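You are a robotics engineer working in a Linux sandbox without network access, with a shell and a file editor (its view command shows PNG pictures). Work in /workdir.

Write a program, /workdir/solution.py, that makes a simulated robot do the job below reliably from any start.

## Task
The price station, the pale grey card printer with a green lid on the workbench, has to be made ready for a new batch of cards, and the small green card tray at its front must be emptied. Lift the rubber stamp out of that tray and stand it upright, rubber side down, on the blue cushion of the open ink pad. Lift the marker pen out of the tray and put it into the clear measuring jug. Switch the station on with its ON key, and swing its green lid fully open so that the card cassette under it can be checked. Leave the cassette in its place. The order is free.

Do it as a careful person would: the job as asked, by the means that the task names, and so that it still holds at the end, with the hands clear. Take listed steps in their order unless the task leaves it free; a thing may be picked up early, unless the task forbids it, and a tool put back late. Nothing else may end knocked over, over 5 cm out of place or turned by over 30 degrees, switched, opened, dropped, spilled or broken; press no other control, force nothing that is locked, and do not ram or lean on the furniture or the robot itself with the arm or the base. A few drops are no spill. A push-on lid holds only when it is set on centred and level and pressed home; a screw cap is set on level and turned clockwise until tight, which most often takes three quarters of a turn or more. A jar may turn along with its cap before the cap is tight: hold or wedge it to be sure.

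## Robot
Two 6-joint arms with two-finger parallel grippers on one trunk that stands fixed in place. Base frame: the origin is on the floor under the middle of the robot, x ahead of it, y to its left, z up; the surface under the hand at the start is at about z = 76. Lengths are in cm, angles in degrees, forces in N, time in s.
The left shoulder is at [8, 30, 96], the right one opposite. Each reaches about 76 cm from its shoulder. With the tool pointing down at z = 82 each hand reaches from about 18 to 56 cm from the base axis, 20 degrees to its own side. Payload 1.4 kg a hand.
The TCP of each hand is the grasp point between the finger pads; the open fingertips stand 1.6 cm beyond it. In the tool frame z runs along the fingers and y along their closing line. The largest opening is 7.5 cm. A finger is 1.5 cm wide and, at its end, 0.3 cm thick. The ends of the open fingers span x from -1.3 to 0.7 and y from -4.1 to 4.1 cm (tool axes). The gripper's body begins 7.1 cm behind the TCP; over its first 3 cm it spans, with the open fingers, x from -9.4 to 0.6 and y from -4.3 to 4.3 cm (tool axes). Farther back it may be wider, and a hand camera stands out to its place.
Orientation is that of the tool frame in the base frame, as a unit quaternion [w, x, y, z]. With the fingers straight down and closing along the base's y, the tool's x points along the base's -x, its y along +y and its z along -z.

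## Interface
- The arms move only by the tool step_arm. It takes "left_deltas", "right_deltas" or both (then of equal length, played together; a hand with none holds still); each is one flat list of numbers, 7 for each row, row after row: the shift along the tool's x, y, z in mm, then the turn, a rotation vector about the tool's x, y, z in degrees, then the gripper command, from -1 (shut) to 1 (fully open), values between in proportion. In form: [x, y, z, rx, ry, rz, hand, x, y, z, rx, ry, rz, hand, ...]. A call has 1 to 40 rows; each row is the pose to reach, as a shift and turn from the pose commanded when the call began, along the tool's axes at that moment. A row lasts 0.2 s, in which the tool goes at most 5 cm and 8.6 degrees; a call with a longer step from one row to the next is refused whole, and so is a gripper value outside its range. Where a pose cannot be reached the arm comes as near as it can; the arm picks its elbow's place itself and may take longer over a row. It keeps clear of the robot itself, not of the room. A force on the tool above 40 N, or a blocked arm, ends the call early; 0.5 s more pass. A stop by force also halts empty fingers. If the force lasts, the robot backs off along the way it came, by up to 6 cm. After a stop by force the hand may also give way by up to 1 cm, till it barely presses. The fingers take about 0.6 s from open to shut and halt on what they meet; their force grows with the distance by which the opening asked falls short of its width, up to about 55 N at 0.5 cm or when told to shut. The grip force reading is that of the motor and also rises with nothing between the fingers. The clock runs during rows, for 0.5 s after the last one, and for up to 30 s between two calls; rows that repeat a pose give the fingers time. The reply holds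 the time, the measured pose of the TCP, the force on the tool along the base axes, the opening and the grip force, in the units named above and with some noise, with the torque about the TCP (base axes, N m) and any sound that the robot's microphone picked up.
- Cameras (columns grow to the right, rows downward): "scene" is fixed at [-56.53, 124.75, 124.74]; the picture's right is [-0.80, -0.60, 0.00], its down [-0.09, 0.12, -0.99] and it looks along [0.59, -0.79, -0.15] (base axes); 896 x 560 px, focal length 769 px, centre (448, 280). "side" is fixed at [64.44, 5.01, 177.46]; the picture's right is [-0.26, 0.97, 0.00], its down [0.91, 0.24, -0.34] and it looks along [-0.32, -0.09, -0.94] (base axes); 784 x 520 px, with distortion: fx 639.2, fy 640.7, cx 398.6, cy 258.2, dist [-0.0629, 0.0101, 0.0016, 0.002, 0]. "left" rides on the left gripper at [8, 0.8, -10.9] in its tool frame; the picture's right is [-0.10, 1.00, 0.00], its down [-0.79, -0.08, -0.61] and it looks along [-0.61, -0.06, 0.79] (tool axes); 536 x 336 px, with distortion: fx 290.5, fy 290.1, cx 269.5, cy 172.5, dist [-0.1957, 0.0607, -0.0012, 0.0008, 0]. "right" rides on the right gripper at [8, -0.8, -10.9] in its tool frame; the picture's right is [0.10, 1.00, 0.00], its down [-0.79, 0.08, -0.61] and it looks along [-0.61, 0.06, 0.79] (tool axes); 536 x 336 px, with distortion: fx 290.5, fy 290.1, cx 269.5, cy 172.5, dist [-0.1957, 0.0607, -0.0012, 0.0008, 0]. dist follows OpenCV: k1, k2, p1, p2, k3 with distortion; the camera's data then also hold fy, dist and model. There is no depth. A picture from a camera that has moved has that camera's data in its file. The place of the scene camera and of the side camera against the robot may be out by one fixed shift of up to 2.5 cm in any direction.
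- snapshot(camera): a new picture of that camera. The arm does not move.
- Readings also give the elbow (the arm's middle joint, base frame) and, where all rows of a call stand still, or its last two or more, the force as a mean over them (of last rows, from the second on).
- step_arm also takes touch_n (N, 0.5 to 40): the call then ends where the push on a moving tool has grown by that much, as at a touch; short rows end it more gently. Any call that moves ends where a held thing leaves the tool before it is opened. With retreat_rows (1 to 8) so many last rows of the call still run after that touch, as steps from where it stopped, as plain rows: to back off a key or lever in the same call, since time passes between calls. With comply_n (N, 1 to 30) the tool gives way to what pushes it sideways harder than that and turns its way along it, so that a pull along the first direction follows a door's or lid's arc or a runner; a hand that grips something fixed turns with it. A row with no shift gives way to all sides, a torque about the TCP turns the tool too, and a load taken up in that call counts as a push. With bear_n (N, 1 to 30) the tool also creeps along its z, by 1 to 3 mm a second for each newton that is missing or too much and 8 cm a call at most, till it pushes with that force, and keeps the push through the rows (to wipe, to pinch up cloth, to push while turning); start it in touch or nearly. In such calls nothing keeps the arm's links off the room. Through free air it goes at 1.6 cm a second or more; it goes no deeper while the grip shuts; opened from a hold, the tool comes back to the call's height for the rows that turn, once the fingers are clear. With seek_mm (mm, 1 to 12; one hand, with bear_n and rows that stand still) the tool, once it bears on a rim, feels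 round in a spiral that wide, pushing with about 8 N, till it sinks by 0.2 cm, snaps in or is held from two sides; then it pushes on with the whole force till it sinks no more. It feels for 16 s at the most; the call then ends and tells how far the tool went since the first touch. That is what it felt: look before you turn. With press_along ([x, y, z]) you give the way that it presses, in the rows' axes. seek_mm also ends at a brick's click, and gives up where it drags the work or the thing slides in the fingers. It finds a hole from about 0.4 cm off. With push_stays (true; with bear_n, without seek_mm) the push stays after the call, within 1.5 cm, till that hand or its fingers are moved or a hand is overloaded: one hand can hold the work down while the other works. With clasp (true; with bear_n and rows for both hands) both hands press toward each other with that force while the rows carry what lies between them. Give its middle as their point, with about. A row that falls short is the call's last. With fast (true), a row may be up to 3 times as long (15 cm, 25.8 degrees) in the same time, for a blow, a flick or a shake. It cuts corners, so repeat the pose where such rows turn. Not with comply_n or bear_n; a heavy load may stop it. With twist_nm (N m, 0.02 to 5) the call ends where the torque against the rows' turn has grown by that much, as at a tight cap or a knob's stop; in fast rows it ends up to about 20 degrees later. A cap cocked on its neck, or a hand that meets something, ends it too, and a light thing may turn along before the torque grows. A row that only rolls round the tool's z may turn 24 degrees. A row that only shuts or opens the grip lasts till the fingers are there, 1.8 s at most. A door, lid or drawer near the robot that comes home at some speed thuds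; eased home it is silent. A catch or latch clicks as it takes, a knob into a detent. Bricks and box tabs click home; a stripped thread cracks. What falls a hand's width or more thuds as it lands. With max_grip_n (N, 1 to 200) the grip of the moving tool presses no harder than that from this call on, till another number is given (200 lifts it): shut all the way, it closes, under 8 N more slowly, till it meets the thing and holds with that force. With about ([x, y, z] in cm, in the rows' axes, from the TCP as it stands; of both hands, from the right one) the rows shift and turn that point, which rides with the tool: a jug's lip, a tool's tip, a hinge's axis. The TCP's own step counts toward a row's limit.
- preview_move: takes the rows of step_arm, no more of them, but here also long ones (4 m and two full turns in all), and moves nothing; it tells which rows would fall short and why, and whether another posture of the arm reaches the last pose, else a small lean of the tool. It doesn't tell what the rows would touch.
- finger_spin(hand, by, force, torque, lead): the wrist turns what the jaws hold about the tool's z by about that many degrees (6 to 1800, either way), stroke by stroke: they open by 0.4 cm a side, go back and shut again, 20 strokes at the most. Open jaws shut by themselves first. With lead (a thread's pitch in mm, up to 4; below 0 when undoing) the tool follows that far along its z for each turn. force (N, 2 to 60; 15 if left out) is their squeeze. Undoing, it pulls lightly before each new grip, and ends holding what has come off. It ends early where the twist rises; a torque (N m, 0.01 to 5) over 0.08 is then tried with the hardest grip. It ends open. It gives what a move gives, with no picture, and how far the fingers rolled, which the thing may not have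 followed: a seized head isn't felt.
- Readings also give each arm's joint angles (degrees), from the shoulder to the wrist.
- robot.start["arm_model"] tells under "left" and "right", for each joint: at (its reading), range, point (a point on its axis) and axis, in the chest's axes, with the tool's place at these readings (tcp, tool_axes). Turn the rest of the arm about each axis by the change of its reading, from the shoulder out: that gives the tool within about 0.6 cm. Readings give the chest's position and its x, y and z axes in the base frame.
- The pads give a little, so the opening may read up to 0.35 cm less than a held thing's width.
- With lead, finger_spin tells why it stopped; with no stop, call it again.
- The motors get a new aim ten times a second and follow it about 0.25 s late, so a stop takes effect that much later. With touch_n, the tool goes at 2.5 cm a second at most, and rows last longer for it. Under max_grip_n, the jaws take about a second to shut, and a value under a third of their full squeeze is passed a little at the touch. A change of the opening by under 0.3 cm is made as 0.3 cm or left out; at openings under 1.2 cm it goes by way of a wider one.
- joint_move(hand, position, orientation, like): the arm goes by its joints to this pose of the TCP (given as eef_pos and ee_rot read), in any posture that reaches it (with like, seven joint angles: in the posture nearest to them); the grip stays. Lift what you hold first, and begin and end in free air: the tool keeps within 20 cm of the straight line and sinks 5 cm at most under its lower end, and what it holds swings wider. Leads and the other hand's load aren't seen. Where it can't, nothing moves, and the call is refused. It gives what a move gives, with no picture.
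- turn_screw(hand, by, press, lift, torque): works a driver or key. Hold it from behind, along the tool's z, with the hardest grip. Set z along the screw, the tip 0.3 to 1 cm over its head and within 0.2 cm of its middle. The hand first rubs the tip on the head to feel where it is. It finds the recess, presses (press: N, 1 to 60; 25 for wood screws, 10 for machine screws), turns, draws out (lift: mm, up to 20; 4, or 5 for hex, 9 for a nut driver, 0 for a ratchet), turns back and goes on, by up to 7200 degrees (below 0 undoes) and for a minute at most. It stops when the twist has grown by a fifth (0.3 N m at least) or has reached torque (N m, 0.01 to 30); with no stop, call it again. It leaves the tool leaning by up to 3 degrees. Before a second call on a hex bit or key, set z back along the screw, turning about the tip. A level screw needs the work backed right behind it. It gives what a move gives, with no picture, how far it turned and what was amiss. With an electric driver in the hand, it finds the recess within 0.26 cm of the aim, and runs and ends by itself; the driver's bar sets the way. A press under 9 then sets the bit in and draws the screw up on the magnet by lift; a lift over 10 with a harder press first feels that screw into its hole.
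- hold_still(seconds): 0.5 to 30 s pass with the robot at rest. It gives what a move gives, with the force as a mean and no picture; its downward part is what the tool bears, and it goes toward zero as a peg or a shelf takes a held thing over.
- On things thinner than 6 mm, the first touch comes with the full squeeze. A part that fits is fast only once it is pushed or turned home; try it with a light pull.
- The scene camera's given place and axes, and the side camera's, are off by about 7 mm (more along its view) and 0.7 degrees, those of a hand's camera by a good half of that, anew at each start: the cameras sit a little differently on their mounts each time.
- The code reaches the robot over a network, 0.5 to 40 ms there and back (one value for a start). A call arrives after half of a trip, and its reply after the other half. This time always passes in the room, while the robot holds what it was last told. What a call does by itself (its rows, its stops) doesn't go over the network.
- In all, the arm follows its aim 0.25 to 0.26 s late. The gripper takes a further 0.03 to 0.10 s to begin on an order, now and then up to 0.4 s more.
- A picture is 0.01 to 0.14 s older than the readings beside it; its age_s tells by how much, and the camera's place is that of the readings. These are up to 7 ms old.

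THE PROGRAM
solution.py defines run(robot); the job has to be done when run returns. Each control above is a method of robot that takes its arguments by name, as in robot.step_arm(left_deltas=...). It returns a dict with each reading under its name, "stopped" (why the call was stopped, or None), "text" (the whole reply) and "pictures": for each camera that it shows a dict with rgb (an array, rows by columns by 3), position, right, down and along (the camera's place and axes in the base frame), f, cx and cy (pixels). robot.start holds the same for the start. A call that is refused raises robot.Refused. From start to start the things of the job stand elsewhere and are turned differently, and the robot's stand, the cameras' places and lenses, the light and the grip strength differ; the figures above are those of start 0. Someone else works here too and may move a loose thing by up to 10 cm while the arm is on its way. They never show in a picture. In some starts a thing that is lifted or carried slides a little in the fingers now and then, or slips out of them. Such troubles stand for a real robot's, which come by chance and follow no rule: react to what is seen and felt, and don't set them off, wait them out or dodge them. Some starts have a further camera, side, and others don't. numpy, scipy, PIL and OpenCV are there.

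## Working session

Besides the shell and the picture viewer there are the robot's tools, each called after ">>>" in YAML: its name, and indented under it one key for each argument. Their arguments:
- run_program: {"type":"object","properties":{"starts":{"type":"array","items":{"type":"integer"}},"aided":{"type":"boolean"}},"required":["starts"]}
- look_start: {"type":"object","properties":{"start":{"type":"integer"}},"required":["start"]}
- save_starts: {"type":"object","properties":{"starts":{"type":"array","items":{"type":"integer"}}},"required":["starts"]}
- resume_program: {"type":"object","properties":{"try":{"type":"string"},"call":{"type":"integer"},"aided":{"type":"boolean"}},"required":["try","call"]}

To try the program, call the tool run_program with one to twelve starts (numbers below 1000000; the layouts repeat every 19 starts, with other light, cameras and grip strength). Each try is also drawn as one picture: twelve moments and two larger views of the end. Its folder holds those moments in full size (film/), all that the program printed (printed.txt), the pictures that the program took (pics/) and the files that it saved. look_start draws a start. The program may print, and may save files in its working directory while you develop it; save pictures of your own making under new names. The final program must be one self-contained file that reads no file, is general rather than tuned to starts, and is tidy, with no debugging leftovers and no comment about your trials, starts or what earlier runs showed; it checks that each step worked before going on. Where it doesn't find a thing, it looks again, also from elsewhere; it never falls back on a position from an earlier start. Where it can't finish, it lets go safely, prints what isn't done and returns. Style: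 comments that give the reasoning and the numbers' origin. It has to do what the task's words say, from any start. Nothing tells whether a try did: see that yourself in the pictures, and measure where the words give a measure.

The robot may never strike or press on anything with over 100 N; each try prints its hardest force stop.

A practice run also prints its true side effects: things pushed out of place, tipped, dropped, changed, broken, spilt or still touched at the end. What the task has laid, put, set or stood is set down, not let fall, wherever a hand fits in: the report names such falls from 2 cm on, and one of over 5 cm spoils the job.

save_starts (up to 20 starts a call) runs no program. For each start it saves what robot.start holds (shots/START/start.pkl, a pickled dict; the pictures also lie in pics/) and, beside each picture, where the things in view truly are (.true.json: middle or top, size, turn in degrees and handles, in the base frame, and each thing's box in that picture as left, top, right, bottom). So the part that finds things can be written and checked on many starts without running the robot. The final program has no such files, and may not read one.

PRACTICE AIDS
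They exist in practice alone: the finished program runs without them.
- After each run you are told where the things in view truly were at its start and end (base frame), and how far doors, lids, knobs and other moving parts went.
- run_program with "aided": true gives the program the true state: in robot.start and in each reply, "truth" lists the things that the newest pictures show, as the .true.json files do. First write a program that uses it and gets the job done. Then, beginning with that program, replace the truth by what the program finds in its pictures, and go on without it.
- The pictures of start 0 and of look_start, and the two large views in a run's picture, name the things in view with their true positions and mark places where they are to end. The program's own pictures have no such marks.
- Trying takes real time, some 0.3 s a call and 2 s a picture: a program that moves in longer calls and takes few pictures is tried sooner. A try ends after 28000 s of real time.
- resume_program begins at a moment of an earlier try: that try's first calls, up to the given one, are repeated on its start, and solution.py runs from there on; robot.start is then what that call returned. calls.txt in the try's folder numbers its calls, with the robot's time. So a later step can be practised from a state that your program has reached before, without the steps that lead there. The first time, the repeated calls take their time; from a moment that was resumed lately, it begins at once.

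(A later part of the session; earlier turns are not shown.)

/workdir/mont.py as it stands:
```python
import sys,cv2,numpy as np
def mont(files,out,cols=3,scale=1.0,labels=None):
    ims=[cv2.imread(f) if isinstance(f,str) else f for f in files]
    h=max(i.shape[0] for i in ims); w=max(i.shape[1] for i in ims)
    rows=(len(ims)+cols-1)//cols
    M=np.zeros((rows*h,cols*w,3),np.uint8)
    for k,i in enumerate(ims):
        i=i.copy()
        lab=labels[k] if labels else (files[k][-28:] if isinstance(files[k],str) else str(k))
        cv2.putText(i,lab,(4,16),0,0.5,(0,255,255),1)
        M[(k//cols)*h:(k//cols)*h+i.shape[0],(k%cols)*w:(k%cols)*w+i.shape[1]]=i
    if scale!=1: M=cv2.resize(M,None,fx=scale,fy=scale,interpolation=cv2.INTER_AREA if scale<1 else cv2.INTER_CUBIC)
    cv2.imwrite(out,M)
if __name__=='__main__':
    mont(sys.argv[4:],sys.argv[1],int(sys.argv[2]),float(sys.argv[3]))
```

```bash
cd /workdir; cat src/50_job.py
```

```text
# --------------------------------------------------------------------------------------------------
# Finding and moving the loose things
# --------------------------------------------------------------------------------------------------
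Goal = namedtuple("Goal", "over final cost")  # a thing's pose before it is lowered, and after
Plan = namedtuple("Plan", "worth arm grip stop")  # grip: the tool's pose in the thing's frame; stop: a Goal on the way
HOVER = 4.5  # a hand pauses this far over its work to look: the open fingertips then clear the knob
LOOSE = (1.5, 1.5, 1.5, 12, 12, 12)  # the slack for fitting a thing that need not lie flat


def resting(pose):
    return Goal(pose.moved(HOVER * Z), pose, 0)


class Mover(Bench):

    def __init__(self, robot):
        super().__init__(robot)
        self.hints = {}  # where to look first for a thing whose pose is not known
        self.fallen = set()  # things that a hand has disturbed without setting them down: they may lie at any slant

    def spot(self, thing, view):
        """Whether a view shows a thing; if so, its pose is noted."""
        view, fallen = thing.telling(view), thing in self.fallen
        fits = search(view, thing.parts, thing.guesses(view, self.ground, fallen), LOOSE if fallen else thing.slack, thing.spread)
        if thing is PEN and JUG in self.where and view.shows(self.where[JUG](JUG.spot)):
            fits += search(view, PEN.parts, JUG.pens(self.where[JUG]), (1, 1, 0.5, 8, 8, 8))
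        if thing in self.where:
            again = fit([view], thing.parts, self.where[thing], thing.slack)
            fits.append(again._replace(share=again.share + 0.07))  # what was there before needs less proof
        fits = [seen for seen in fits if thing.believes(seen, view)]
        if fits:
            pose = thing.plain(best(fits).pose)
            self.where[thing] = self.grounded(thing, pose, view) if fallen else pose
        return bool(fits)

    def grounded(self, thing, pose, view):
        """A view tells a slanted thing's distance to about 1 cm only, so slide it along the line of sight till it rests."""
        points = pose(thing.points)
        heights = points[:, 2] - TABLE
        gaps = heights - [self.ground(point) or 0 for point in points]
        gap = np.where(gaps > -1.5, gaps, heights).min()  # a point far under the tray's floor is beside the tray
        sight = pose.p - view.camera.p
        return pose.moved(-gap * sight / sight[2]) if abs(gap) < 1.5 else pose

    def nearer_arm(self, place):
        return min(self.arms, key=lambda arm: norm(place - arm.chain.points[0]))

    def make_way(self, arm):
        """Park the other arm, unless that would carry a load beyond the bench's edge."""
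        if not self.other(arm).load:
            self.park(self.other(arm))

    def views_of(self, place, stances):
        """Views of a place from the nearer hand that is free."""
        arm = self.nearer_arm(place)
        arm = self.other(arm) if arm.load else arm
        self.make_way(arm)
        for stance in stances:
            yield self.look(arm, place, *stance)

    def survey(self):
        """Views of the bench from one place after another, the likeliest first."""
        for x, y, distance, tilt in [(46, 18, 42, 10), (38, -4, 38, 5), (30, 18, 36, -5), (46, 38, 40, 10), (52, -1, 36, 15),
                                     (42, 2, 34, 10), (36, -20, 30, 0), (60, 22, 34, 20), (30, 42, 32, -5), (50, -28, 32, 10)]:
            yield from self.views_of(np.array([x, y, TABLE + 2]), [(distance, tilt)])

    def find(self, thing):
        """Look for a thing where it should be, and then all over the bench.  Gives the view that shows it."""
        place = self.where[thing](thing.spot) if thing in self.where else self.hints.get(thing)
        close = [] if place is None else self.views_of(place, [(thing.distance, 15, 0), (thing.distance + 8, 5, 25)])
        for view in itertools.chain(close, self.survey()):
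            if self.spot(thing, view):
                return view
        raise Unfinished(f"the {thing.name} is nowhere to be seen")

    def clutter(self):
        """An obstacle that stands for all of the front of the bench that is not seen to be bare wood."""
        corner = np.array([10, -40])
        cells = np.dstack([*(np.indices((60, 90)) + corner[:, None, None]), np.full((60, 90), TABLE)])
        bare = np.zeros(cells.shape[:2], bool)
        for view in itertools.islice(self.survey(), 1, 3):
            red, green, blue = np.moveaxis(np.log(cv2.blur(view.colours(view.project(cells)), (2, 2))), -1, 0)
            wood = view.shows(cells) & (abs(red - blue) < 0.15) & (abs(red - green) < 0.1)
            if wood.any():
                bare |= wood & (abs(green - np.median(green[wood])) < 0.6)
        # Closing the small gaps overlooks the stains and knots in the wood.
        bare = cv2.morphologyEx(bare.astype(np.uint8), cv2.MORPH_CLOSE, np.ones((3, 3)))
        room = cv2.distanceTransform(np.pad(bare[1:-1, 1:-1], 1), cv2.DIST_L2, 5)

        def distance(points):
            i, j = np.moveaxis((points[..., :2] - corner).round().astype(int).clip(0, (59, 89)), -1, 0)
            return np.hypot(room[i, j], (points[..., 2] - TABLE - 3).clip(0))  # flat things, up to a sponge's height
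        return distance

    def near_handle(self, tools, points):
        """From 0 for tool poses 1.5 cm clear of where the jug's handle may be, to 1 for those in its ring."""
        handle = [JUG.handle(self.where[JUG])] if JUG in self.where else []
        return (1 - self.clearance(tools, points, handle, floor=0) / 1.5).clip(0, 1)

    def ease(self, arm, thing, over, final, extra=()):
        """How comfortable it is to lower the hand from each tool pose to its partner.

        1 means 12 degrees to the joints' limits and 1.5 cm to everything else; below 0 it is impossible.
        """
        points, obstacles = hand_points(thing.opening), self.obstacles(but=[thing]) + list(extra)
        ease = np.min([self.clearance(tools, points, obstacles, floor=0) for tools in (over, final)], 0) / 1.5
        body = points[points[:, 2] < -3]  # the fingertips are meant to come near the bench
        ease = np.minimum(ease, self.clearance(final, body, [], floor=TABLE) / 1.2).clip(max=1)
        for tools in (final, over):
            hopeful = np.flatnonzero(ease > 0)
            if len(hopeful):
                ease[hopeful] = np.minimum(ease[hopeful], arm.chain.solve([tools[i] for i in hopeful])[1] / 12)
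        return ease - 0.5 * self.near_handle(final, points)

    def worths(self, arm, thing, grips, goals, extra=()):
        """A table of how well an arm serves each goal (columns) with each grip (rows)."""
        pairs = list(itertools.product(grips, goals))
        ease = self.ease(arm, thing, [goal.over @ grip for grip, goal in pairs],
                         [goal.final @ grip for grip, goal in pairs], extra)
        return ease.reshape(len(grips), len(goals)) - [goal.cost for goal in goals]

    def merits(self, thing, pose, goals):
        """For each arm and each grip on a thing that rests like this: a plan worth its best goal."""
        grips, costs = zip(*thing.grips(pose))
        return [Plan(worth, arm, grip, None) for arm in self.arms
                for worth, grip in zip(self.worths(arm, thing, grips, goals).max(1) - costs, grips)]

    def stops(self, thing, rest, clutter):
        """Bare places where a thing can rest on its way; those with under 4 cm of room round them cost more."""
        places = [Pose.level(x, y, TABLE, yaw) @ rest
                  for x in range(22, 50, 3) for y in range(-24, 40, 3) for yaw in thing.turns[::3]]
        room = self.clearance(places, thing.corners, self.obstacles(but=[thing]) + [clutter], floor=0) / 4
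        roomiest = np.argsort(-room, kind="stable")[:max(50, (room > 0.6).sum())]
        return [resting(places[i])._replace(cost=max(0, 1 - room[i])) for i in roomiest]

    def via(self, thing, takes, gives, stops, clutter):
        """The best plan to leave a thing at a stop from which a second lift can take it on."""
        def leg(plans):
            """For each stop, the best of the twelve best plans, worth no more than it is at that stop."""
            top = sorted(plans, key=lambda plan: -plan.worth)[:12]
            top = [plan for plan in top if plan.worth > min(0, top[0].worth - 0.01)]
            table = [self.worths(plan.arm, thing, [plan.grip], stops, [clutter])[0].clip(max=plan.worth) for plan in top]
            return np.max(table, 0), [top[row] for row in np.argmax(table, 0)]

        (first, plans), (second, _) = leg(takes), leg(gives)
        detour = np.array([norm(stop.final.p - self.where[thing].p) for stop in stops])
        worth = np.minimum(first, second) + (first + second) / 20 - detour / 500 - 0.1
        return plans[worth.argmax()]._replace(worth=worth.max(), stop=stops[worth.argmax()])

    def plan(self, thing, goals):
        """Choose arm and grip to take a thing to a goal, or else to a bare place from which that is easier."""
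        def whole(gives):
            return [take._replace(worth=min(take.worth, give.worth)) for take, give in zip(takes, gives)]

        def better(*plans):
            """The first plan that is good enough, and failing that the best."""
            return max(plans, key=lambda plan: min(plan.worth, 0.3))

        pose = self.where[thing]
        takes, gives = self.merits(thing, pose, [resting(pose)]), self.merits(thing, pose, goals)
        choice = max(whole(gives), key=lambda plan: plan.worth)
        if choice.worth < 0.4:
            clutter = self.clutter()
            rest = min(thing.rests, key=lambda rest: abs(lean(rest) - lean(pose)))
            if rest is not thing.rests[0]:  # it has toppled: stand it up anywhere, after turning it round if need be
                stands = self.stops(thing, thing.rests[0], clutter)
                gives = self.merits(thing, pose, stands[::len(stands) // 50])
                choice = better(choice, self.via(thing, whole(gives), self.merits(thing, thing.rests[0], goals), stands, clutter))
            choice = better(choice, self.via(thing, takes, gives, self.stops(thing, rest, clutter), clutter))
        if choice.worth < -0.3:
            raise Unfinished(f"no hand can get at the {thing.name} and take it where it belongs")
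        return choice

    def take(self, thing, arm, grip):
        """Look at a thing from just above its grip, close the fingers on it and lift it."""
        self.make_way(arm)
        arm.set_opening(thing.opening)
        planned = self.where[thing] @ grip
        self.travel(arm, planned.moved(HOVER * Z))
        spotted = self.spot(thing, self.view(arm))
        self.fallen.add(thing)
        if not spotted:
            raise Mishap(f"the {thing.name} is not under the hand")
        grip = min((other @ grip for other in thing.twins), key=lambda grip: norm((self.where[thing] @ grip).gap_to(planned)[1]))
        tool = self.where[thing] @ grip
        shift, rotation = planned.gap_to(tool)
        if norm(shift) > 2 or norm(rotation) > 12:
            raise Mishap(f"the {thing.name} has moved")
        arm.settle(tool.moved(2 * Z), within=0.4)
        arm.settle(tool)
        arm.set_opening(0)
        if not arm.holds(thing.width):
            arm.set_opening(thing.opening)
            arm.slide(tool.moved(HOVER * Z))
            raise Mishap(f"the fingers missed the {thing.name}")
        arm.load = Load(thing, grip, self.where.pop(thing))
        arm.slide(tool.moved(HOVER * Z))

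    def check_load(self, arm):
        """See how the load sits in the fingers now: it may have slid, or turned about their closing line."""
        thing, grip, home = arm.load
        view, tool = arm.view(), arm.pose
        if arm.emptied:
            raise Mishap(f"the {thing.name} has left the fingers")
        for turned in (0, -15, 15, -30, 30):  # the camera tells this turn poorly, so the least one that fits is taken
            seen = fit([view], thing.parts, tool @ Pose(R=rot(Y, turned)) @ grip.inverse, (0.7, 0.15, 0.5, 2, 4, 2), 16, tool)
            if seen.share > 0.6:
                arm.load = Load(thing, seen.pose.inverse @ tool, home)
                break

    def put(self, arm, goals, target=None):
        """Carry the load over the best of goals(), see that all is still as thought, and set it down."""
        def best_goal(staying):
            """`staying` is the worth given up for each degree that the hand need not turn."""
            options, (thing, grip, _) = goals(), arm.load
            worths = self.worths(arm, thing, [grip], options)[0]
            if target and worths.max() < -0.5:
                raise Mishap(f"the {target.name} is out of reach with the {thing.name} held like this")
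            turns = np.array([norm(arm.pose.gap_to(option.over @ grip)[1]) for option in options])
            return options[np.where(worths > 0.2, worths + staying * (180 - turns), worths).argmax()]

        goal = best_goal(0)
        for _ in range(5):
            over = goal.over @ arm.load.grip
            self.travel(arm, over @ Pose(-8 * Z))  # from that much farther back, the camera sees past the load
            if target and not self.spot(target, self.view(arm)):
                self.find(target)
                self.make_way(arm)
            self.check_load(arm)
            goal = best_goal(0.01)
            shift, rotation = over.gap_to(goal.over @ arm.load.grip)
            if norm(shift) < 4 and norm(rotation) < 35:
                return self.lower(arm, goal)
        raise Mishap(f"the {arm.load.thing.name} cannot be brought over its place")

    def lower(self, arm, goal):
        """The arm gives 2 N per cm, so going 0.7 cm too deep sets a thing down for sure and does no harm."""
        thing, grip, _ = arm.load
        over, final = goal.over @ grip, goal.final @ grip
        arm.settle(over, within=0.4)
        arm.settle(final.moved(Z), within=0.2, at_worst=3)  # if it has slid in the fingers, it is down already
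        arm.slide(final.moved(-0.7 * Z), pace=0.5)
        arm.set_opening(thing.opening)
        arm.load, self.where[thing] = None, goal.final
        self.fallen.discard(thing)
        arm.slide(final.moved(2 * Z))
        arm.slide(over.moved(2 * Z))

    def carry(self, thing, target, goals):
        """One lift of a thing: to its target, or to a place from which the next lift gets it there."""
        plan = self.plan(thing, goals())
        self.take(thing, plan.arm, plan.grip)
        if plan.stop:
            self.put(plan.arm, lambda: [plan.stop])
        else:
            self.put(plan.arm, goals, target)

    def arrived(self, thing, target):
        """Find a thing and its target anew, in one view if it shows both, and tell whether it is in place."""
        if not self.spot(target, self.find(thing)):
            self.find(target)
        self.fallen.discard(thing)
        return target.has(self.where[target].inverse @ self.where[thing])

    def free_hands(self):
        """After a mishap, a load goes back to where it lay; one that is gone is sought under the hand."""
        for arm in self.arms:
            if arm.load:
                arm.wait()
                thing, grip, home = arm.load
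                if arm.emptied:
                    arm.load, self.hints[thing] = None, np.array([*(arm.pose @ grip.inverse).p[:2], TABLE + 2])
                else:
                    self.put(arm, lambda: [resting(home)])
```

```bash
cd /workdir; cat src/60_steps.py; cat dev/trace.py dev/x_drop.py dev/t_v.py dev/t_spot.py dev/calls.py
```

```text
# --------------------------------------------------------------------------------------------------
# The job
# --------------------------------------------------------------------------------------------------
class Job(Mover):

    def __init__(self, robot):
        super().__init__(robot)
        self.presses = 0

    def stamp_goals(self):
        """On the cushion's middle and along it; a turn of 10 degrees still leaves 1 cm on either side."""
        finals = [(self.where[PAD] @ Pose(R=rot(Z, flip + yaw)), abs(yaw) / 100) for flip in (0, 180) for yaw in (-10, 0, 10)]
        return [Goal(final.moved(3 * Z), final, cost) for final, cost in finals]

    def pen_goals(self):
        """Either end on the jug's floor, leaning away from the hand so that it sinks against the far wall."""
        jug, goals = self.where[JUG].p, []
        for heading, upper, (slant, gap, cost) in itertools.product(
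                range(-75, 91, 15), (1, -1), [(20, 0, 0), (12, 0, 0.05), (4, 0, 0.1), (-5, 1, 0.4), (-12, 2, 0.55)]):
            def standing(slant, foot):
                R = rot(Z, heading) @ rot(Y, slant - 90) @ rot(Z, 90 - 90 * upper)
                return Pose.pinned(-upper * PEN.end * X, jug + rot(Z, heading) @ foot, R)

            # The foot is set back so that the hand, 11.5 cm up the pen, is 1.5 cm past the jug's axis.
            back = np.clip(1.5 - 11.5 * np.sin(np.radians(slant)), -2.4, 2.4)
            final = standing(slant, (back, 0, JUG.floor + PEN.radius * np.sin(np.radians(abs(slant))) + gap))
            goals.append(Goal(standing(slant - 15, (0, 0, JUG.height + 2.5)), final, cost))
        return goals

    # ---------------------------------------------------------------------------------- the station
    @property
    def operator(self):
        """The arm that works the station."""
        return self.nearer_arm(self.station.p)

    def note_station(self, view):
        """Take the station's pose from a close view, which cancels what is left of the arm's errors."""
        parts = FRONT if self.lid_angle else STATION
        seen = fit([view], parts, self.station, (0.7, 0.7, 0.7, 1, 1, 1.5), pivot=self.station @ DECK)
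        pose = seen.pose if seen.share > 0.7 else self.sight_station(self.operator, view)
        if pose is None:
            raise Mishap("the price station does not look as it did")
        self.station = Pose(pose(DECK.p) - DECK.p, rot(Z, pose.yaw))

    def easiest(self, ways):
        """The first of some ways (tool poses in the station's frame) with room in the joints and round the hand."""
        points = hand_points(4.5)
        things = [obstacle for thing, pose in self.where.items() for obstacle in thing.obstacles(pose)]

        def ease(way):
            tools = [self.station @ tool for tool in way]
            joints, room = self.operator.chain.solve(tools)[1], self.clearance(tools, points, things)
            return min(joints.min() / 30, room.min() / 2, 1) - 0.5 * self.near_handle(tools, points).max()
        return max(ways, key=ease)

    def over_key(self):
        """Bring the shut fingers over the ON key; gives their pose on it, in the station's frame."""
        keys = [Pose.pinned(fingertip(tilt), ON_KEY, pointing(tilt, yaw)) for tilt in (25, 35, 45) for yaw in (10, 25, -10)]
        key, over = self.easiest([(key, key.moved(3 * Z)) for key in keys])
        self.make_way(self.operator)
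        self.travel(self.operator, self.station @ over)
        if not self.operator.emptied:
            self.operator.set_opening(0)
        return key

    def switched_on(self):
        """The dark display shows bright cyan letters when the station is on."""
        self.over_key()
        view = self.view(self.operator)
        self.note_station(view)
        screen = self.station(SCREEN)
        red, _, blue = view.colours(view.project(screen))[view.shows(screen)].T
        return ((blue > 4 * np.median(blue)) & (blue > 1.5 * red)).mean() > 0.02

    def press_key(self):
        """The key toggles, and a bounce counts twice.  So touch it gently, then press and let go briskly."""
        arm, key = self.operator, self.station @ self.over_key()
        force = min(9 + 3 * (self.presses // 2), 18)  # the arm counts as blocked from about 20 N on
        self.presses += 1
        arm.settle(key.moved(2.5 * Z), within=0.3)
        touching, clear = arm.chain.solve([key, key.moved(3 * Z)])[0]
        pressing = touching + arm.strained(-force * Z) - arm.angles
        arm.follow(arm.sweep([touching], 0.3, arm.angles)[1:] + [pressing, pressing, touching, clear], pace=3)

    def lid_is_open(self):
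        """Fit the lid's outline about its hinge; that is good to about 2 degrees."""
        for view in self.views_of(self.station((5, 0, 15)), [(30, 25, 0), (28, 20, -45)]):
            self.note_station(view)
            hinge = self.station @ Pose(HINGE)
            seen = best(fit([view], LID, self.station @ lid(angle), (0.2, 0.2, 0.2, 0.3, 6, 0.3), pivot=hinge)
                        for angle in range(0, 97, 8))
            if seen.share > 0.55:
                return turn_of(self.station.R.T @ seen.pose.R)[1] > LID_STOP - 4
        return False

    def raise_lid(self):
        """Prise the lid off its catch by opening the fingers under its tab, then push it round to its stop.

        A pull that frees the catch would drag the station along; the fingers' force stays within it.
        """
        def way(R):
            """The shut fingertips before the labels, just over them, over the rim, and under the lid as it swings."""
            places = [(-1.5, 0, 15), (0, 0, 13.6), (1.8, 0, 15.3), *(lid(angle)(LID_INSIDE) for angle in np.linspace(20, LID_STOP, 10))]
            return [Pose.pinned(TIPS, np.array(place), R) for place in places]

        def advance(x, most):
            """Straight ahead, until the fingertips are so far along the station."""
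            arm.slide(arm.pose.moved(min(x - station.inverse(arm.pose(TIPS))[0], most) * station.R @ X), pace=0.5)

        arm = self.operator
        before, over_deck, over_rim, *swing = self.easiest([way(pointing(tilt, yaw, roll)) for tilt in (70, 62)
                                              for yaw in (0, 10, -10) for roll in (90, -90)])
        self.make_way(arm)
        arm.set_opening(0)
        self.travel(arm, self.station @ before)
        self.note_station(self.view(arm))
        station, self.lid_angle = self.station, LID_STOP
        try:
            arm.settle(station @ over_deck, within=0.25)
            arm.slide(station @ over_deck.moved(-1.8 * Z), pace=0.5)  # aiming under the deck keeps them down on it
            advance(2.4, 3)  # under the tab, and short of the lid's rim
            upward = arm.pose.R[:, 1] * np.sign(arm.pose.R[2, 1])
            for opening in (1.5, 3, 4.5):  # the hand rises by half of that, so the lower finger stays on the deck
                arm.grip = 2 * opening / FULL_OPENING - 1
                arm.follow(arm.chain.solve([arm.pose.moved(0.75 * upward)])[0], max_grip_n=200)
            if arm.opening < 3:
                raise Mishap("the lid's catch did not give")
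            arm.set_opening(0)  # the lid stays at about 28 degrees, held by its hinge's friction
            arm.settle(station @ over_rim, within=0.5)
            arm.settle(station @ swing[0], within=0.3)
            arm.follow(arm.chain.solve([station @ tool for tool in swing[1:]])[0])
            # The soft arm trails by the hinge's drag, which these steps take up.  At the stop each adds
            # under 1 N: far from the 10 N at which the station slides.
            for _ in range(5):
                advance(lid(LID_STOP + 3)(LID_INSIDE)[0], 1.5)
        finally:
            arm.slide(arm.pose.moved(-9 * station.R @ X))

    # ---------------------------------------------------------------------------------- the whole
    def achieve(self, done, act, tries):
        """Act until a look shows that a step is done."""
        for left in range(tries, -1, -1):
            try:
                self.free_hands()
                if done():
                    return
                if left:
                    act()
            except Mishap as trouble:
                print(f"Looking again: {trouble}.")
        raise Unfinished(f"{tries} tries did not bring it about")

    def work(self):
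        """Do the steps, and give those that are not done, each with its reason."""
        pen = ("put the pen into the jug", lambda: self.arrived(PEN, JUG), lambda: self.carry(PEN, JUG, self.pen_goals), 8)
        stamp = ("stand the stamp on the ink pad", lambda: self.arrived(STAMP, PAD), lambda: self.carry(STAMP, PAD, self.stamp_goals), 8)
        key = ("switch the station on", self.switched_on, self.press_key, 10)
        cover = ("open the lid", self.lid_is_open, self.raise_lid, 4)
        self.calibrate()
        self.hints = {PEN: self.station(TRAY), STAMP: self.station(TRAY)}
        for thing in (STAMP, PAD):  # they are in the way of the pen
            with contextlib.suppress(Unfinished):
                self.find(thing)
        undone = {}
        # The key comes before the lid, which hides the display.  The loose things get a second look at the end.
        for name, *step in (pen, stamp, key, cover, pen, stamp):
            try:
                self.achieve(*step)
                undone.pop(name, None)
            except Unfinished as reason:
                undone[name] = reason
        return undone

    def leave(self):
        """Set down what is still held, and draw both hands back."""
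        with contextlib.suppress(Unfinished):
            self.achieve(lambda: True, None, 2)
        for arm in self.arms:
            with contextlib.suppress(Mishap):
                self.park(arm)


def run(robot):
    job = Job(robot)
    try:
        undone = job.work()
    except (Mishap, Unfinished, robot.Refused) as reason:
        undone = {"do the job": reason}
    job.leave()
    for name, reason in undone.items():
        print(f"Not done: could not {name}, because {reason}.")
    if not undone:
        print("Done: the pen is in the jug, the stamp is on the ink pad, the station is on and its lid is open.")

# ---- development tracing
def _wrap(cls, name, after):
    f = getattr(cls, name)
    def g(s, *a, **k):
        r = f(s, *a, **k); after(s, r, *a, **k); return r
    setattr(cls, name, g)
def _n(s): return s.left.robot.n
def _f(a): return ' '.join('%.1f' % x for x in a)
VERB = []
def _note(*a): VERB.append(' '.join(map(str, a)))
_wrap(Mover, 'spot', lambda s, r, t, v: _note(_n(s), 'spot', t.name, 'v%d' % getattr(v, 'index', -1), r, r and _f([*s.where[t].p, s.where[t].yaw, lean(s.where[t])])))
_wrap(Mover, 'plan', lambda s, r, t, g: _note(_n(s), 'plan', t.name, '%.2f' % r.worth, r.arm.hand, _f(r.grip.p), r.stop and _f([*r.stop.final.p, r.stop.final.yaw])))
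_wrap(Mover, 'take', lambda s, r, t, arm, g: _note(_n(s), 'took', t.name, arm.opening))
_wrap(Mover, 'check_load', lambda s, r, arm: _note(_n(s), 'load', _f(arm.load.grip.p), _f(turn_of(arm.load.grip.R)), arm.opening))
_wrap(Mover, 'lower', lambda s, r, arm, g: _note(_n(s), 'lowered', _f(g.final.p), g.cost))
_wrap(Mover, 'arrived', lambda s, r, t, g: _note(_n(s), 'arrived', t.name, r, _f((s.where[g].inverse @ s.where[t]).p)))
_wrap(Job, 'note_station', lambda s, r, v: _note(_n(s), 'station v%d' % v.index, _f([*s.station.p, s.station.yaw])))
_wrap(Job, 'switched_on', lambda s, r: _note(_n(s), 'on', r, s.presses))
_wrap(Job, 'lid_is_open', lambda s, r: _note(_n(s), 'lid', r))
_wrap(Job, 'raise_lid', lambda s, r: _note(_n(s), 'raised'))
_wrap(Bench, 'calibrate', lambda s, r: _note(_n(s), 'calibrated', _f([*s.station.p, s.station.yaw]), _f(s.left.errors), '|', _f(s.right.errors)))
_print = print
def print(*a, **k): _note(*a); _print(*a, **k)
_run = run
def _body(robot):
    try: _run(robot)
    finally: open('trace.txt', 'w').write('\n'.join(VERB) + '\n'); _print('presses', BENCH[0].presses)
run = _logged(_body)

# ---- experiment: let the stamp go during its first lift, then recover
SHIFTS = {'014_start5': (-4, 0, 0), '014_start7': (0, 0, 0), '014_start9': (-9, 3, 1), '014_start11': (-3, 2, 0), '014_start10': (-8, 10, 4), '014_start8': (-2.5, 0, 0)}
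def _run(robot):
    job = restore(robot); job.hints = {PEN: job.station(TRAY), STAMP: job.station(TRAY)}
    name = STATES[min(STATES, key=lambda c: abs(c - robot.start['clock']))]['name'].split(':')[0]
    take = job.take
    def bad(thing, arm, grip):
        take(thing, arm, grip); job.take = take
        arm.slide(arm.pose.moved(np.array(SHIFTS[name])), pace=2); arm.set_opening(5); arm.slide(arm.pose.moved(5 * Z)); arm.set_opening(0); raise Mishap('let go on purpose')
    job.take = bad
    try: job.achieve(lambda: job.arrived(STAMP, PAD), lambda: job.carry(STAMP, PAD, job.stamp_goals), 6); print('stamp ok')
    except Unfinished as e: print('unfinished', e)
from rp import *
ims=[];lab=[]
for a in sys.argv[1:]:
    d,ids=a.split(':'); b,V=load(d)
    for i in ids.split(','): ims.append(draw(V[int(i)],s=1)); lab.append(f'{d[4:]} {i} {V[int(i)].hand} c{V[int(i)].call}')
mont(ims,'/workdir/v/a.png',3 if len(ims)<=12 else 4,1 if len(ims)<=12 else .75,labels=lab)
from rp import *
import re
TH={t.name:t for t in (PEN,STAMP,PAD,JUG)}
def spots(d):
    """(thing, view index, result) of each spot call in a run"""
    for l in open(f'/workdir/runs/{d}/trace.txt'):
        m=re.match(r'\d+ spot (.*) v(\d+) (True|False)',l)
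        if m: yield TH[m[1]],int(m[2]),m[3]=='True'
class Run:
    def __init__(s,d):
        s.d=d; s.b,s.V=load(d); s.L=pickle.load(open(f'/workdir/runs/{d}/log.pkl','rb'))
        r=Fake(); r.start=s.L['start']; s.j=Job(r)
    def state(s,i):
        e=s.L['views'][i]; s.j.station=Pose(*e['station']); s.j.where={TH[k]:Pose(*x) for k,x in e['where'].items()}; return s.j,s.V[i]
    def fits(s,t,i):
        j,v=s.state(i); v=t.telling(v); f=t.search(v,j.ground)
        if t in j.where: f.append(fit(v,t.parts,j.where[t],t.slack))
        if t is PEN and JUG in j.where: f+=search(v,PEN.parts,JUG.pens(j.where[JUG]),(1,1,.5,8,8,8))
        return v,sorted(f,key=lambda f:-f.share**2*f.length)
if __name__=='__main__':
    ims=[];lab=[]
    for a in sys.argv[1:]:
        d,n,ids=a.split(':'); R=Run(d); t=dict(pen=PEN,stamp=STAMP,pad=PAD,jug=JUG)[n]
        for i in map(int,ids.split(',')):
            v,f=R.fits(t,i); print(d,i,' | '.join('%.2f/%.0f %s'%(x.share,x.length,x.pose.p.round(1)) for x in f[:3]))
            if f:
                im=draw(v,t.parts,f[0].pose,s=2); im[cv2.resize(v.clear,None,fx=2,fy=2,interpolation=0)==0]//=2
                ims.append(crop(im,v,f[0].pose(t.spot),120,100)); lab.append(f'{d[4:]} {i}')
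    mont(ims,'/workdir/v/a.png',3,1,labels=lab)
from rp import *
d=sys.argv[1]; a,z=int(sys.argv[2]),int(sys.argv[3])
L=pickle.load(open(f'/workdir/runs/{d}/log.pkl','rb')); b,V=load(d)
for n,k,kw,r in L['calls']:
    if a<=n<=z:
        hs=[h for h in('left','right') if h+'_deltas' in kw] or sys.argv[4:5] or ['right']; h=hs[0]
        arm=getattr(b,h); arm.note(r); arm.errors=L['errors'][h]; P=b.station.inverse@arm.pose
        rows=np.array(kw.get(h+'_deltas',[0]*7)).reshape(-1,7)
        print(n,k[:4],h[0],len(rows),'t%.1f'%r['clock'],'tcp',P.p,'tip',P((0.65,0,1.6)),'tilt%.0f'%np.degrees(np.arcsin(-P.R[2,0])),'F',r[h+'_ft_force'],'w',arm.opening,'q',arm.readings.round(0),r['stopped'] or '',' '.join(l for l in r['text'].split('\n') if 'heard' in l or 'reach' in l)[:90])
```

```bash
cd /workdir/dev; cat ../runs/024_start10/trace.txt; cat ../runs/024_start10/printed.txt | head -30; python3 calls.py 024_start10 70 95 | cut -c1-230; cat rp.py
```

```text
restored 014_start10:128
4 spot rubber stamp v0 True 49.3 -18.9 78.2 -178.4 0.7
4 spot ink pad v0 False False
8 spot ink pad v1 True 37.6 19.7 77.4 97.5 0.3
8 arrived rubber stamp False -39.8 -6.5 1.1
8 plan rubber stamp 0.90 right 0.5 -0.1 6.0 None
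13 spot rubber stamp v2 True 49.3 -19.1 78.4 179.8 0.3
17 took rubber stamp 3.02
Looking again: let go on purpose.
25 spot rubber stamp v3 False False
28 spot rubber stamp v4 False False
32 spot rubber stamp v5 False False
36 spot rubber stamp v6 False False
40 spot rubber stamp v7 False False
43 spot rubber stamp v8 False False
47 spot rubber stamp v9 False False
51 spot rubber stamp v10 True 33.3 -13.6 79.3 -76.8 89.1
51 spot ink pad v10 False False
54 spot ink pad v11 True 37.7 19.9 77.4 98.1 0.5
54 arrived rubber stamp False -32.5 9.1 2.3
54 plan rubber stamp 0.43 left -0.5 0.1 6.3 None
58 spot rubber stamp v12 False False
Looking again: the rubber stamp is not under the hand.
63 spot rubber stamp v13 True 33.2 -16.2 77.5 -73.9 88.8
63 spot ink pad v13 True 36.3 18.4 77.5 98.5 0.1
63 arrived rubber stamp False -33.7 8.1 -0.0
75 plan rubber stamp 0.98 right 0.0 0.5 6.2 40.0 -9.0 77.5 -135.0
80 spot rubber stamp v17 True 33.4 -16.0 77.4 -74.5 88.9
Looking again: the fingers missed the rubber stamp.
92 spot rubber stamp v18 True 33.0 -16.0 77.5 -72.8 88.9
92 spot ink pad v18 False False
96 spot ink pad v19 True 37.6 19.7 77.3 97.6 0.2
96 arrived rubber stamp False -34.8 9.3 0.3
107 plan rubber stamp 0.98 right -0.0 0.5 6.2 40.0 -9.0 77.5 -135.0
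112 spot rubber stamp v23 True 33.3 -15.9 77.5 -73.3 88.7
Looking again: the fingers missed the rubber stamp.
124 spot rubber stamp v24 True 33.0 -16.0 77.5 -72.4 88.7
124 spot ink pad v24 True 36.1 18.2 77.4 98.2 0.3
124 arrived rubber stamp False -33.4 8.0 -0.1
136 plan rubber stamp 0.98 right -0.0 0.5 6.2 40.0 -9.0 77.5 -135.0
141 spot rubber stamp v28 True 33.3 -15.8 77.4 -73.3 89.0
Looking again: the fingers missed the rubber stamp.
153 spot rubber stamp v29 True 33.0 -16.0 77.5 -72.9 89.3
153 spot ink pad v29 False False
157 spot ink pad v30 True 37.6 19.8 77.3 97.6 0.3
157 arrived rubber stamp False -34.8 9.4 0.3
168 plan rubber stamp 0.98 right -0.0 0.5 6.1 40.0 -9.0 77.5 -135.0
173 spot rubber stamp v34 True 33.2 -15.7 77.4 -73.0 89.2
Looking again: the fingers missed the rubber stamp.
185 spot rubber stamp v35 True 32.9 -15.8 77.5 -71.9 89.1
185 spot ink pad v35 False False
189 spot ink pad v36 True 37.6 19.8 77.3 97.6 0.4
189 arrived rubber stamp False -34.6 9.4 0.4
unfinished 6 tries did not bring it about
restored 014_start10:128
Looking again: let go on purpose.
Looking again: the rubber stamp is not under the hand.
Looking again: the fingers missed the rubber stamp.
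Looking again: the fingers missed the rubber stamp.
Looking again: the fingers missed the rubber stamp.
Looking again: the fingers missed the rubber stamp.
unfinished 6 tries did not bring it about
presses 0
calls 189 views 37 real s 364 cpu 50
70 hold r 1 t412.9 tcp [-24.86   7.11  25.77] tip [-25.25   6.82  24.11] tilt6 F [-2.7, -3.1, -1.8] w 0.0 q [39. 17. 77. 83. 90. -1.]  
72 step r 19 t417.3 tcp [-32.99 -37.55  27.43] tip [-32.96 -37.63  25.71] tilt25 F [1.9, -1.8, 2.5] w 0.0 q [-55.  -4.  98.  65.  91.  -0.]  
73 step l 16 t421.1 tcp [-32.47  39.03  23.42] tip [-32.9   39.26  21.77] tilt6 F [2.0, -0.2, 1.6] w 6.5 q [ 26. -16. 116.  74.  89.   3.]  
74 hold r 1 t422.1 tcp [-33.   -37.55  27.41] tip [-32.97 -37.62  25.69] tilt25 F [1.3, -1.4, 1.4] w 0.0 q [-55.  -4.  98.  65.  91.  -0.]  
76 step l 16 t431.9 tcp [-31.59  71.52  27.14] tip [-31.57  71.6   25.41] tilt25 F [-0.4, -2.4, -2.4] w 6.5 q [-55.  -8. 102.  61.  90.   3.]  
77 step r 2 t433.2 tcp [-32.99 -37.51  27.4 ] tip [-32.96 -37.58  25.68] tilt25 F [1.3, -2.3, 1.7] w 6.47 q [-55.  -4.  98.  65.  91.  -0.]  
78 step r 21 t438.0 tcp [-28.11  -0.78   6.82] tip [-29.2   -1.1    5.52] tilt-19 F [-2.1, -1.6, 1.1] w 6.47 q [ 26.  33. 106.  62.  88.   8.]  
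79 hold r 1 t439.0 tcp [-28.11  -0.77   6.82] tip [-29.2   -1.09   5.52] tilt-19 F [-0.3, 0.3, 1.6] w 6.47 q [ 26.  33. 106.  62.  88.   8.]  
81 step r 4 t440.6 tcp [-28.14  -0.56   4.18] tip [-29.27  -0.86   2.9 ] tilt-20 F [-1.2, -0.3, 1.1] w 6.47 q [ 26.  38. 106.  59.  87.   9.]  
82 step r 4 t441.9 tcp [-28.09  -0.48   2.47] tip [-29.2   -0.77   1.18] tilt-20 F [-0.6, -0.6, 3.9] w 6.47 q [ 26.  40. 107.  55.  87.   9.]  
83 step r 2 t442.8 tcp [-28.09  -0.5    2.46] tip [-29.2   -0.78   1.17] tilt-20 F [-2.2, -0.9, 6.7] w 6.47 q [ 25.  40. 107.  55.  87.   9.]  
84 step r 2 t443.7 tcp [-28.07  -0.51   2.45] tip [-29.19  -0.79   1.17] tilt-20 F [-2.3, -0.5, 8.3] w 6.47 q [ 25.  40. 107.  55.  87.   9.]  
85 step r 2 t444.6 tcp [-28.09  -0.46   2.42] tip [-29.21  -0.75   1.14] tilt-20 F [-1.0, -1.5, 11.5] w 6.47 q [ 26.  41. 107.  56.  87.   9.]  
86 step r 2 t445.6 tcp [-28.03  -0.47   2.38] tip [-29.16  -0.75   1.1 ] tilt-20 F [0.9, 0.1, 11.3] w 6.47 q [ 25.  41. 106.  55.  87.   9.]  
87 step r 2 t446.9 tcp [-28.06  -0.42   2.36] tip [-29.18  -0.7    1.08] tilt-20 F [2.4, 0.6, 11.9] w 5.8 q [ 25.  41. 107.  55.  86.   9.]  
88 step r 2 t447.8 tcp [-28.04  -0.24   2.4 ] tip [-29.17  -0.52   1.12] tilt-20 F [1.2, 2.0, 11.2] w 6.5 q [ 26.  41. 106.  55.  86.   9.]  
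89 step r 6 t449.5 tcp [-28.72  -1.11   4.37] tip [-29.85  -1.44   3.1 ] tilt-21 F [-0.6, -0.2, -1.5] w 6.5 q [ 26.  37. 108.  59.  88.   9.]  
90 step r 8 t451.7 tcp [-30.25  -2.5   13.75] tip [-30.41  -2.59  12.03] tilt16 F [2.6, 1.5, 1.3] w 6.5 q [ 28. -12. 134.  45.  90.  -1.]  
91 hold r 1 t452.7 tcp [-30.25  -2.51  13.75] tip [-30.41  -2.6   12.03] tilt16 F [2.2, 1.2, 0.4] w 6.5 q [ 28. -12. 134.  45.  90.  -1.]  
93 step r 17 t457.6 tcp [-32.67 -37.34  27.09] tip [-32.62 -37.42  25.36] tilt25 F [-1.0, 3.4, -3.3] w 6.5 q [-55.  -5.  99.  63.  91.  -1.]  
94 step l 15 t461.2 tcp [-23.82  37.92  13.75] tip [-24.    38.    12.03] tilt16 F [1.1, 0.8, 2.3] w 6.5 q [ 20.  -4. 128.  40.  89.   2.]  
95 hold r 1 t462.2 tcp [-32.67 -37.36  27.11] tip [-32.62 -37.44  25.38] tilt25 F [-0.5, 3.3, -2.0] w 6.5 q [-55.  -5.  99.  63.  91.  -1.]  
import sys; sys.path.insert(0,'/workdir')
from lib import *
import lib,pickle,glob,time
from mont import mont
np.set_printoptions(precision=2,suppress=True,linewidth=170)
class Fake: pass
def load(d,final=False):
    """views of a run; final: use the last calibration for all"""
    L=pickle.load(open(f'/workdir/runs/{d}/log.pkl','rb')); r=Fake(); r.start=L['start']; b=Bench(r); V=[]
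    b.station=Pose(*L['station']) if L['station'] else None
    for e in L['views']:
        a=b.left if e['hand']=='left' else b.right
        a.note(e['reply']); a.errors=L['errors'][e['hand']] if final else e['errors']; a.mount_error=e['mount']; a.bench=e['bench']
        rgb=cv2.imdecode(e['png'],1); v=a.view_of({**e['picture'],'rgb':rgb}); v.raw=rgb; v.hand=e['hand']; v.tool=a.pose; v.truth=e['truth']; v.call=e['call']; v.opening=a.opening; v.reply=e['reply']; V.append(v)
    return b,V
def truth_pose(b,T,name):
    K=np.r_[np.array(T['price station lid']['centre'][:2])-[6.8,0],76]; M=b.station@Pose(-K)
    if name=='pad': t=T['pad']; return M@Pose.level(*t['top'],t['yaw'])
    if name=='jug': t=T['measuring jug']; return M@Pose(np.r_[t['centre'][:2],76]-1.35*rot(Z,t['yaw'])@X,rot(Z,t['yaw']))
    if name=='pen': t=T['marker pen']; return M@Pose.level(*t['centre'],t['yaw'])
    if name=='stamp': t=T['rubber stamp']; return M@Pose.level(*t['centre'][:2],t['foot_top_z'][0],t['yaw'])
def draw(view,parts=None,pose=None,im=None,s=2,gain=True):
    if im is None:
        raw=view.raw.astype('f4'); raw=(raw*(min(2,110/raw[:150].mean()) if gain else 1)).clip(0,255).astype('u1')
        im=cv2.resize(raw[...,::-1],None,fx=s,fy=s,interpolation=cv2.INTER_CUBIC)
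    if parts is not None:
        P,px,n,ok=view.edges(parts,pose,2)
        for u,o in zip(view.project(pose(P)),ok): cv2.circle(im,tuple((u*s+(s-1)/2).round().astype(int)),max(1,s//2) if s>1 else 0,(0,255,0) if o else (255,0,255),-1)
    return im
def crop(im,view,p,w=110,h=90,s=2):
    u=(view.project(p)*s).astype(int); x=int(np.clip(u[0]-w*s,0,im.shape[1]-2*w*s)); y=int(np.clip(u[1]-h*s,0,im.shape[0]-2*h*s))
    return im[y:y+2*h*s,x:x+2*w*s]
if __name__=='__main__':
    b,V=load(sys.argv[1]); ids=list(map(int,sys.argv[2:])) or range(len(V))
    mont([draw(V[i],s=1) for i in ids],'/workdir/v/a.png',3 if len(ids)<=12 else 4,1 if len(ids)<=12 else .75,labels=[f'{i} {V[i].hand} c{V[i].call}' for i in ids])
```

```bash
cd /workdir/dev; python3 t_v.py 024_start10:3,4,5,6,7,8,9,10,12,13,17,18
```

```text
(no output)
```

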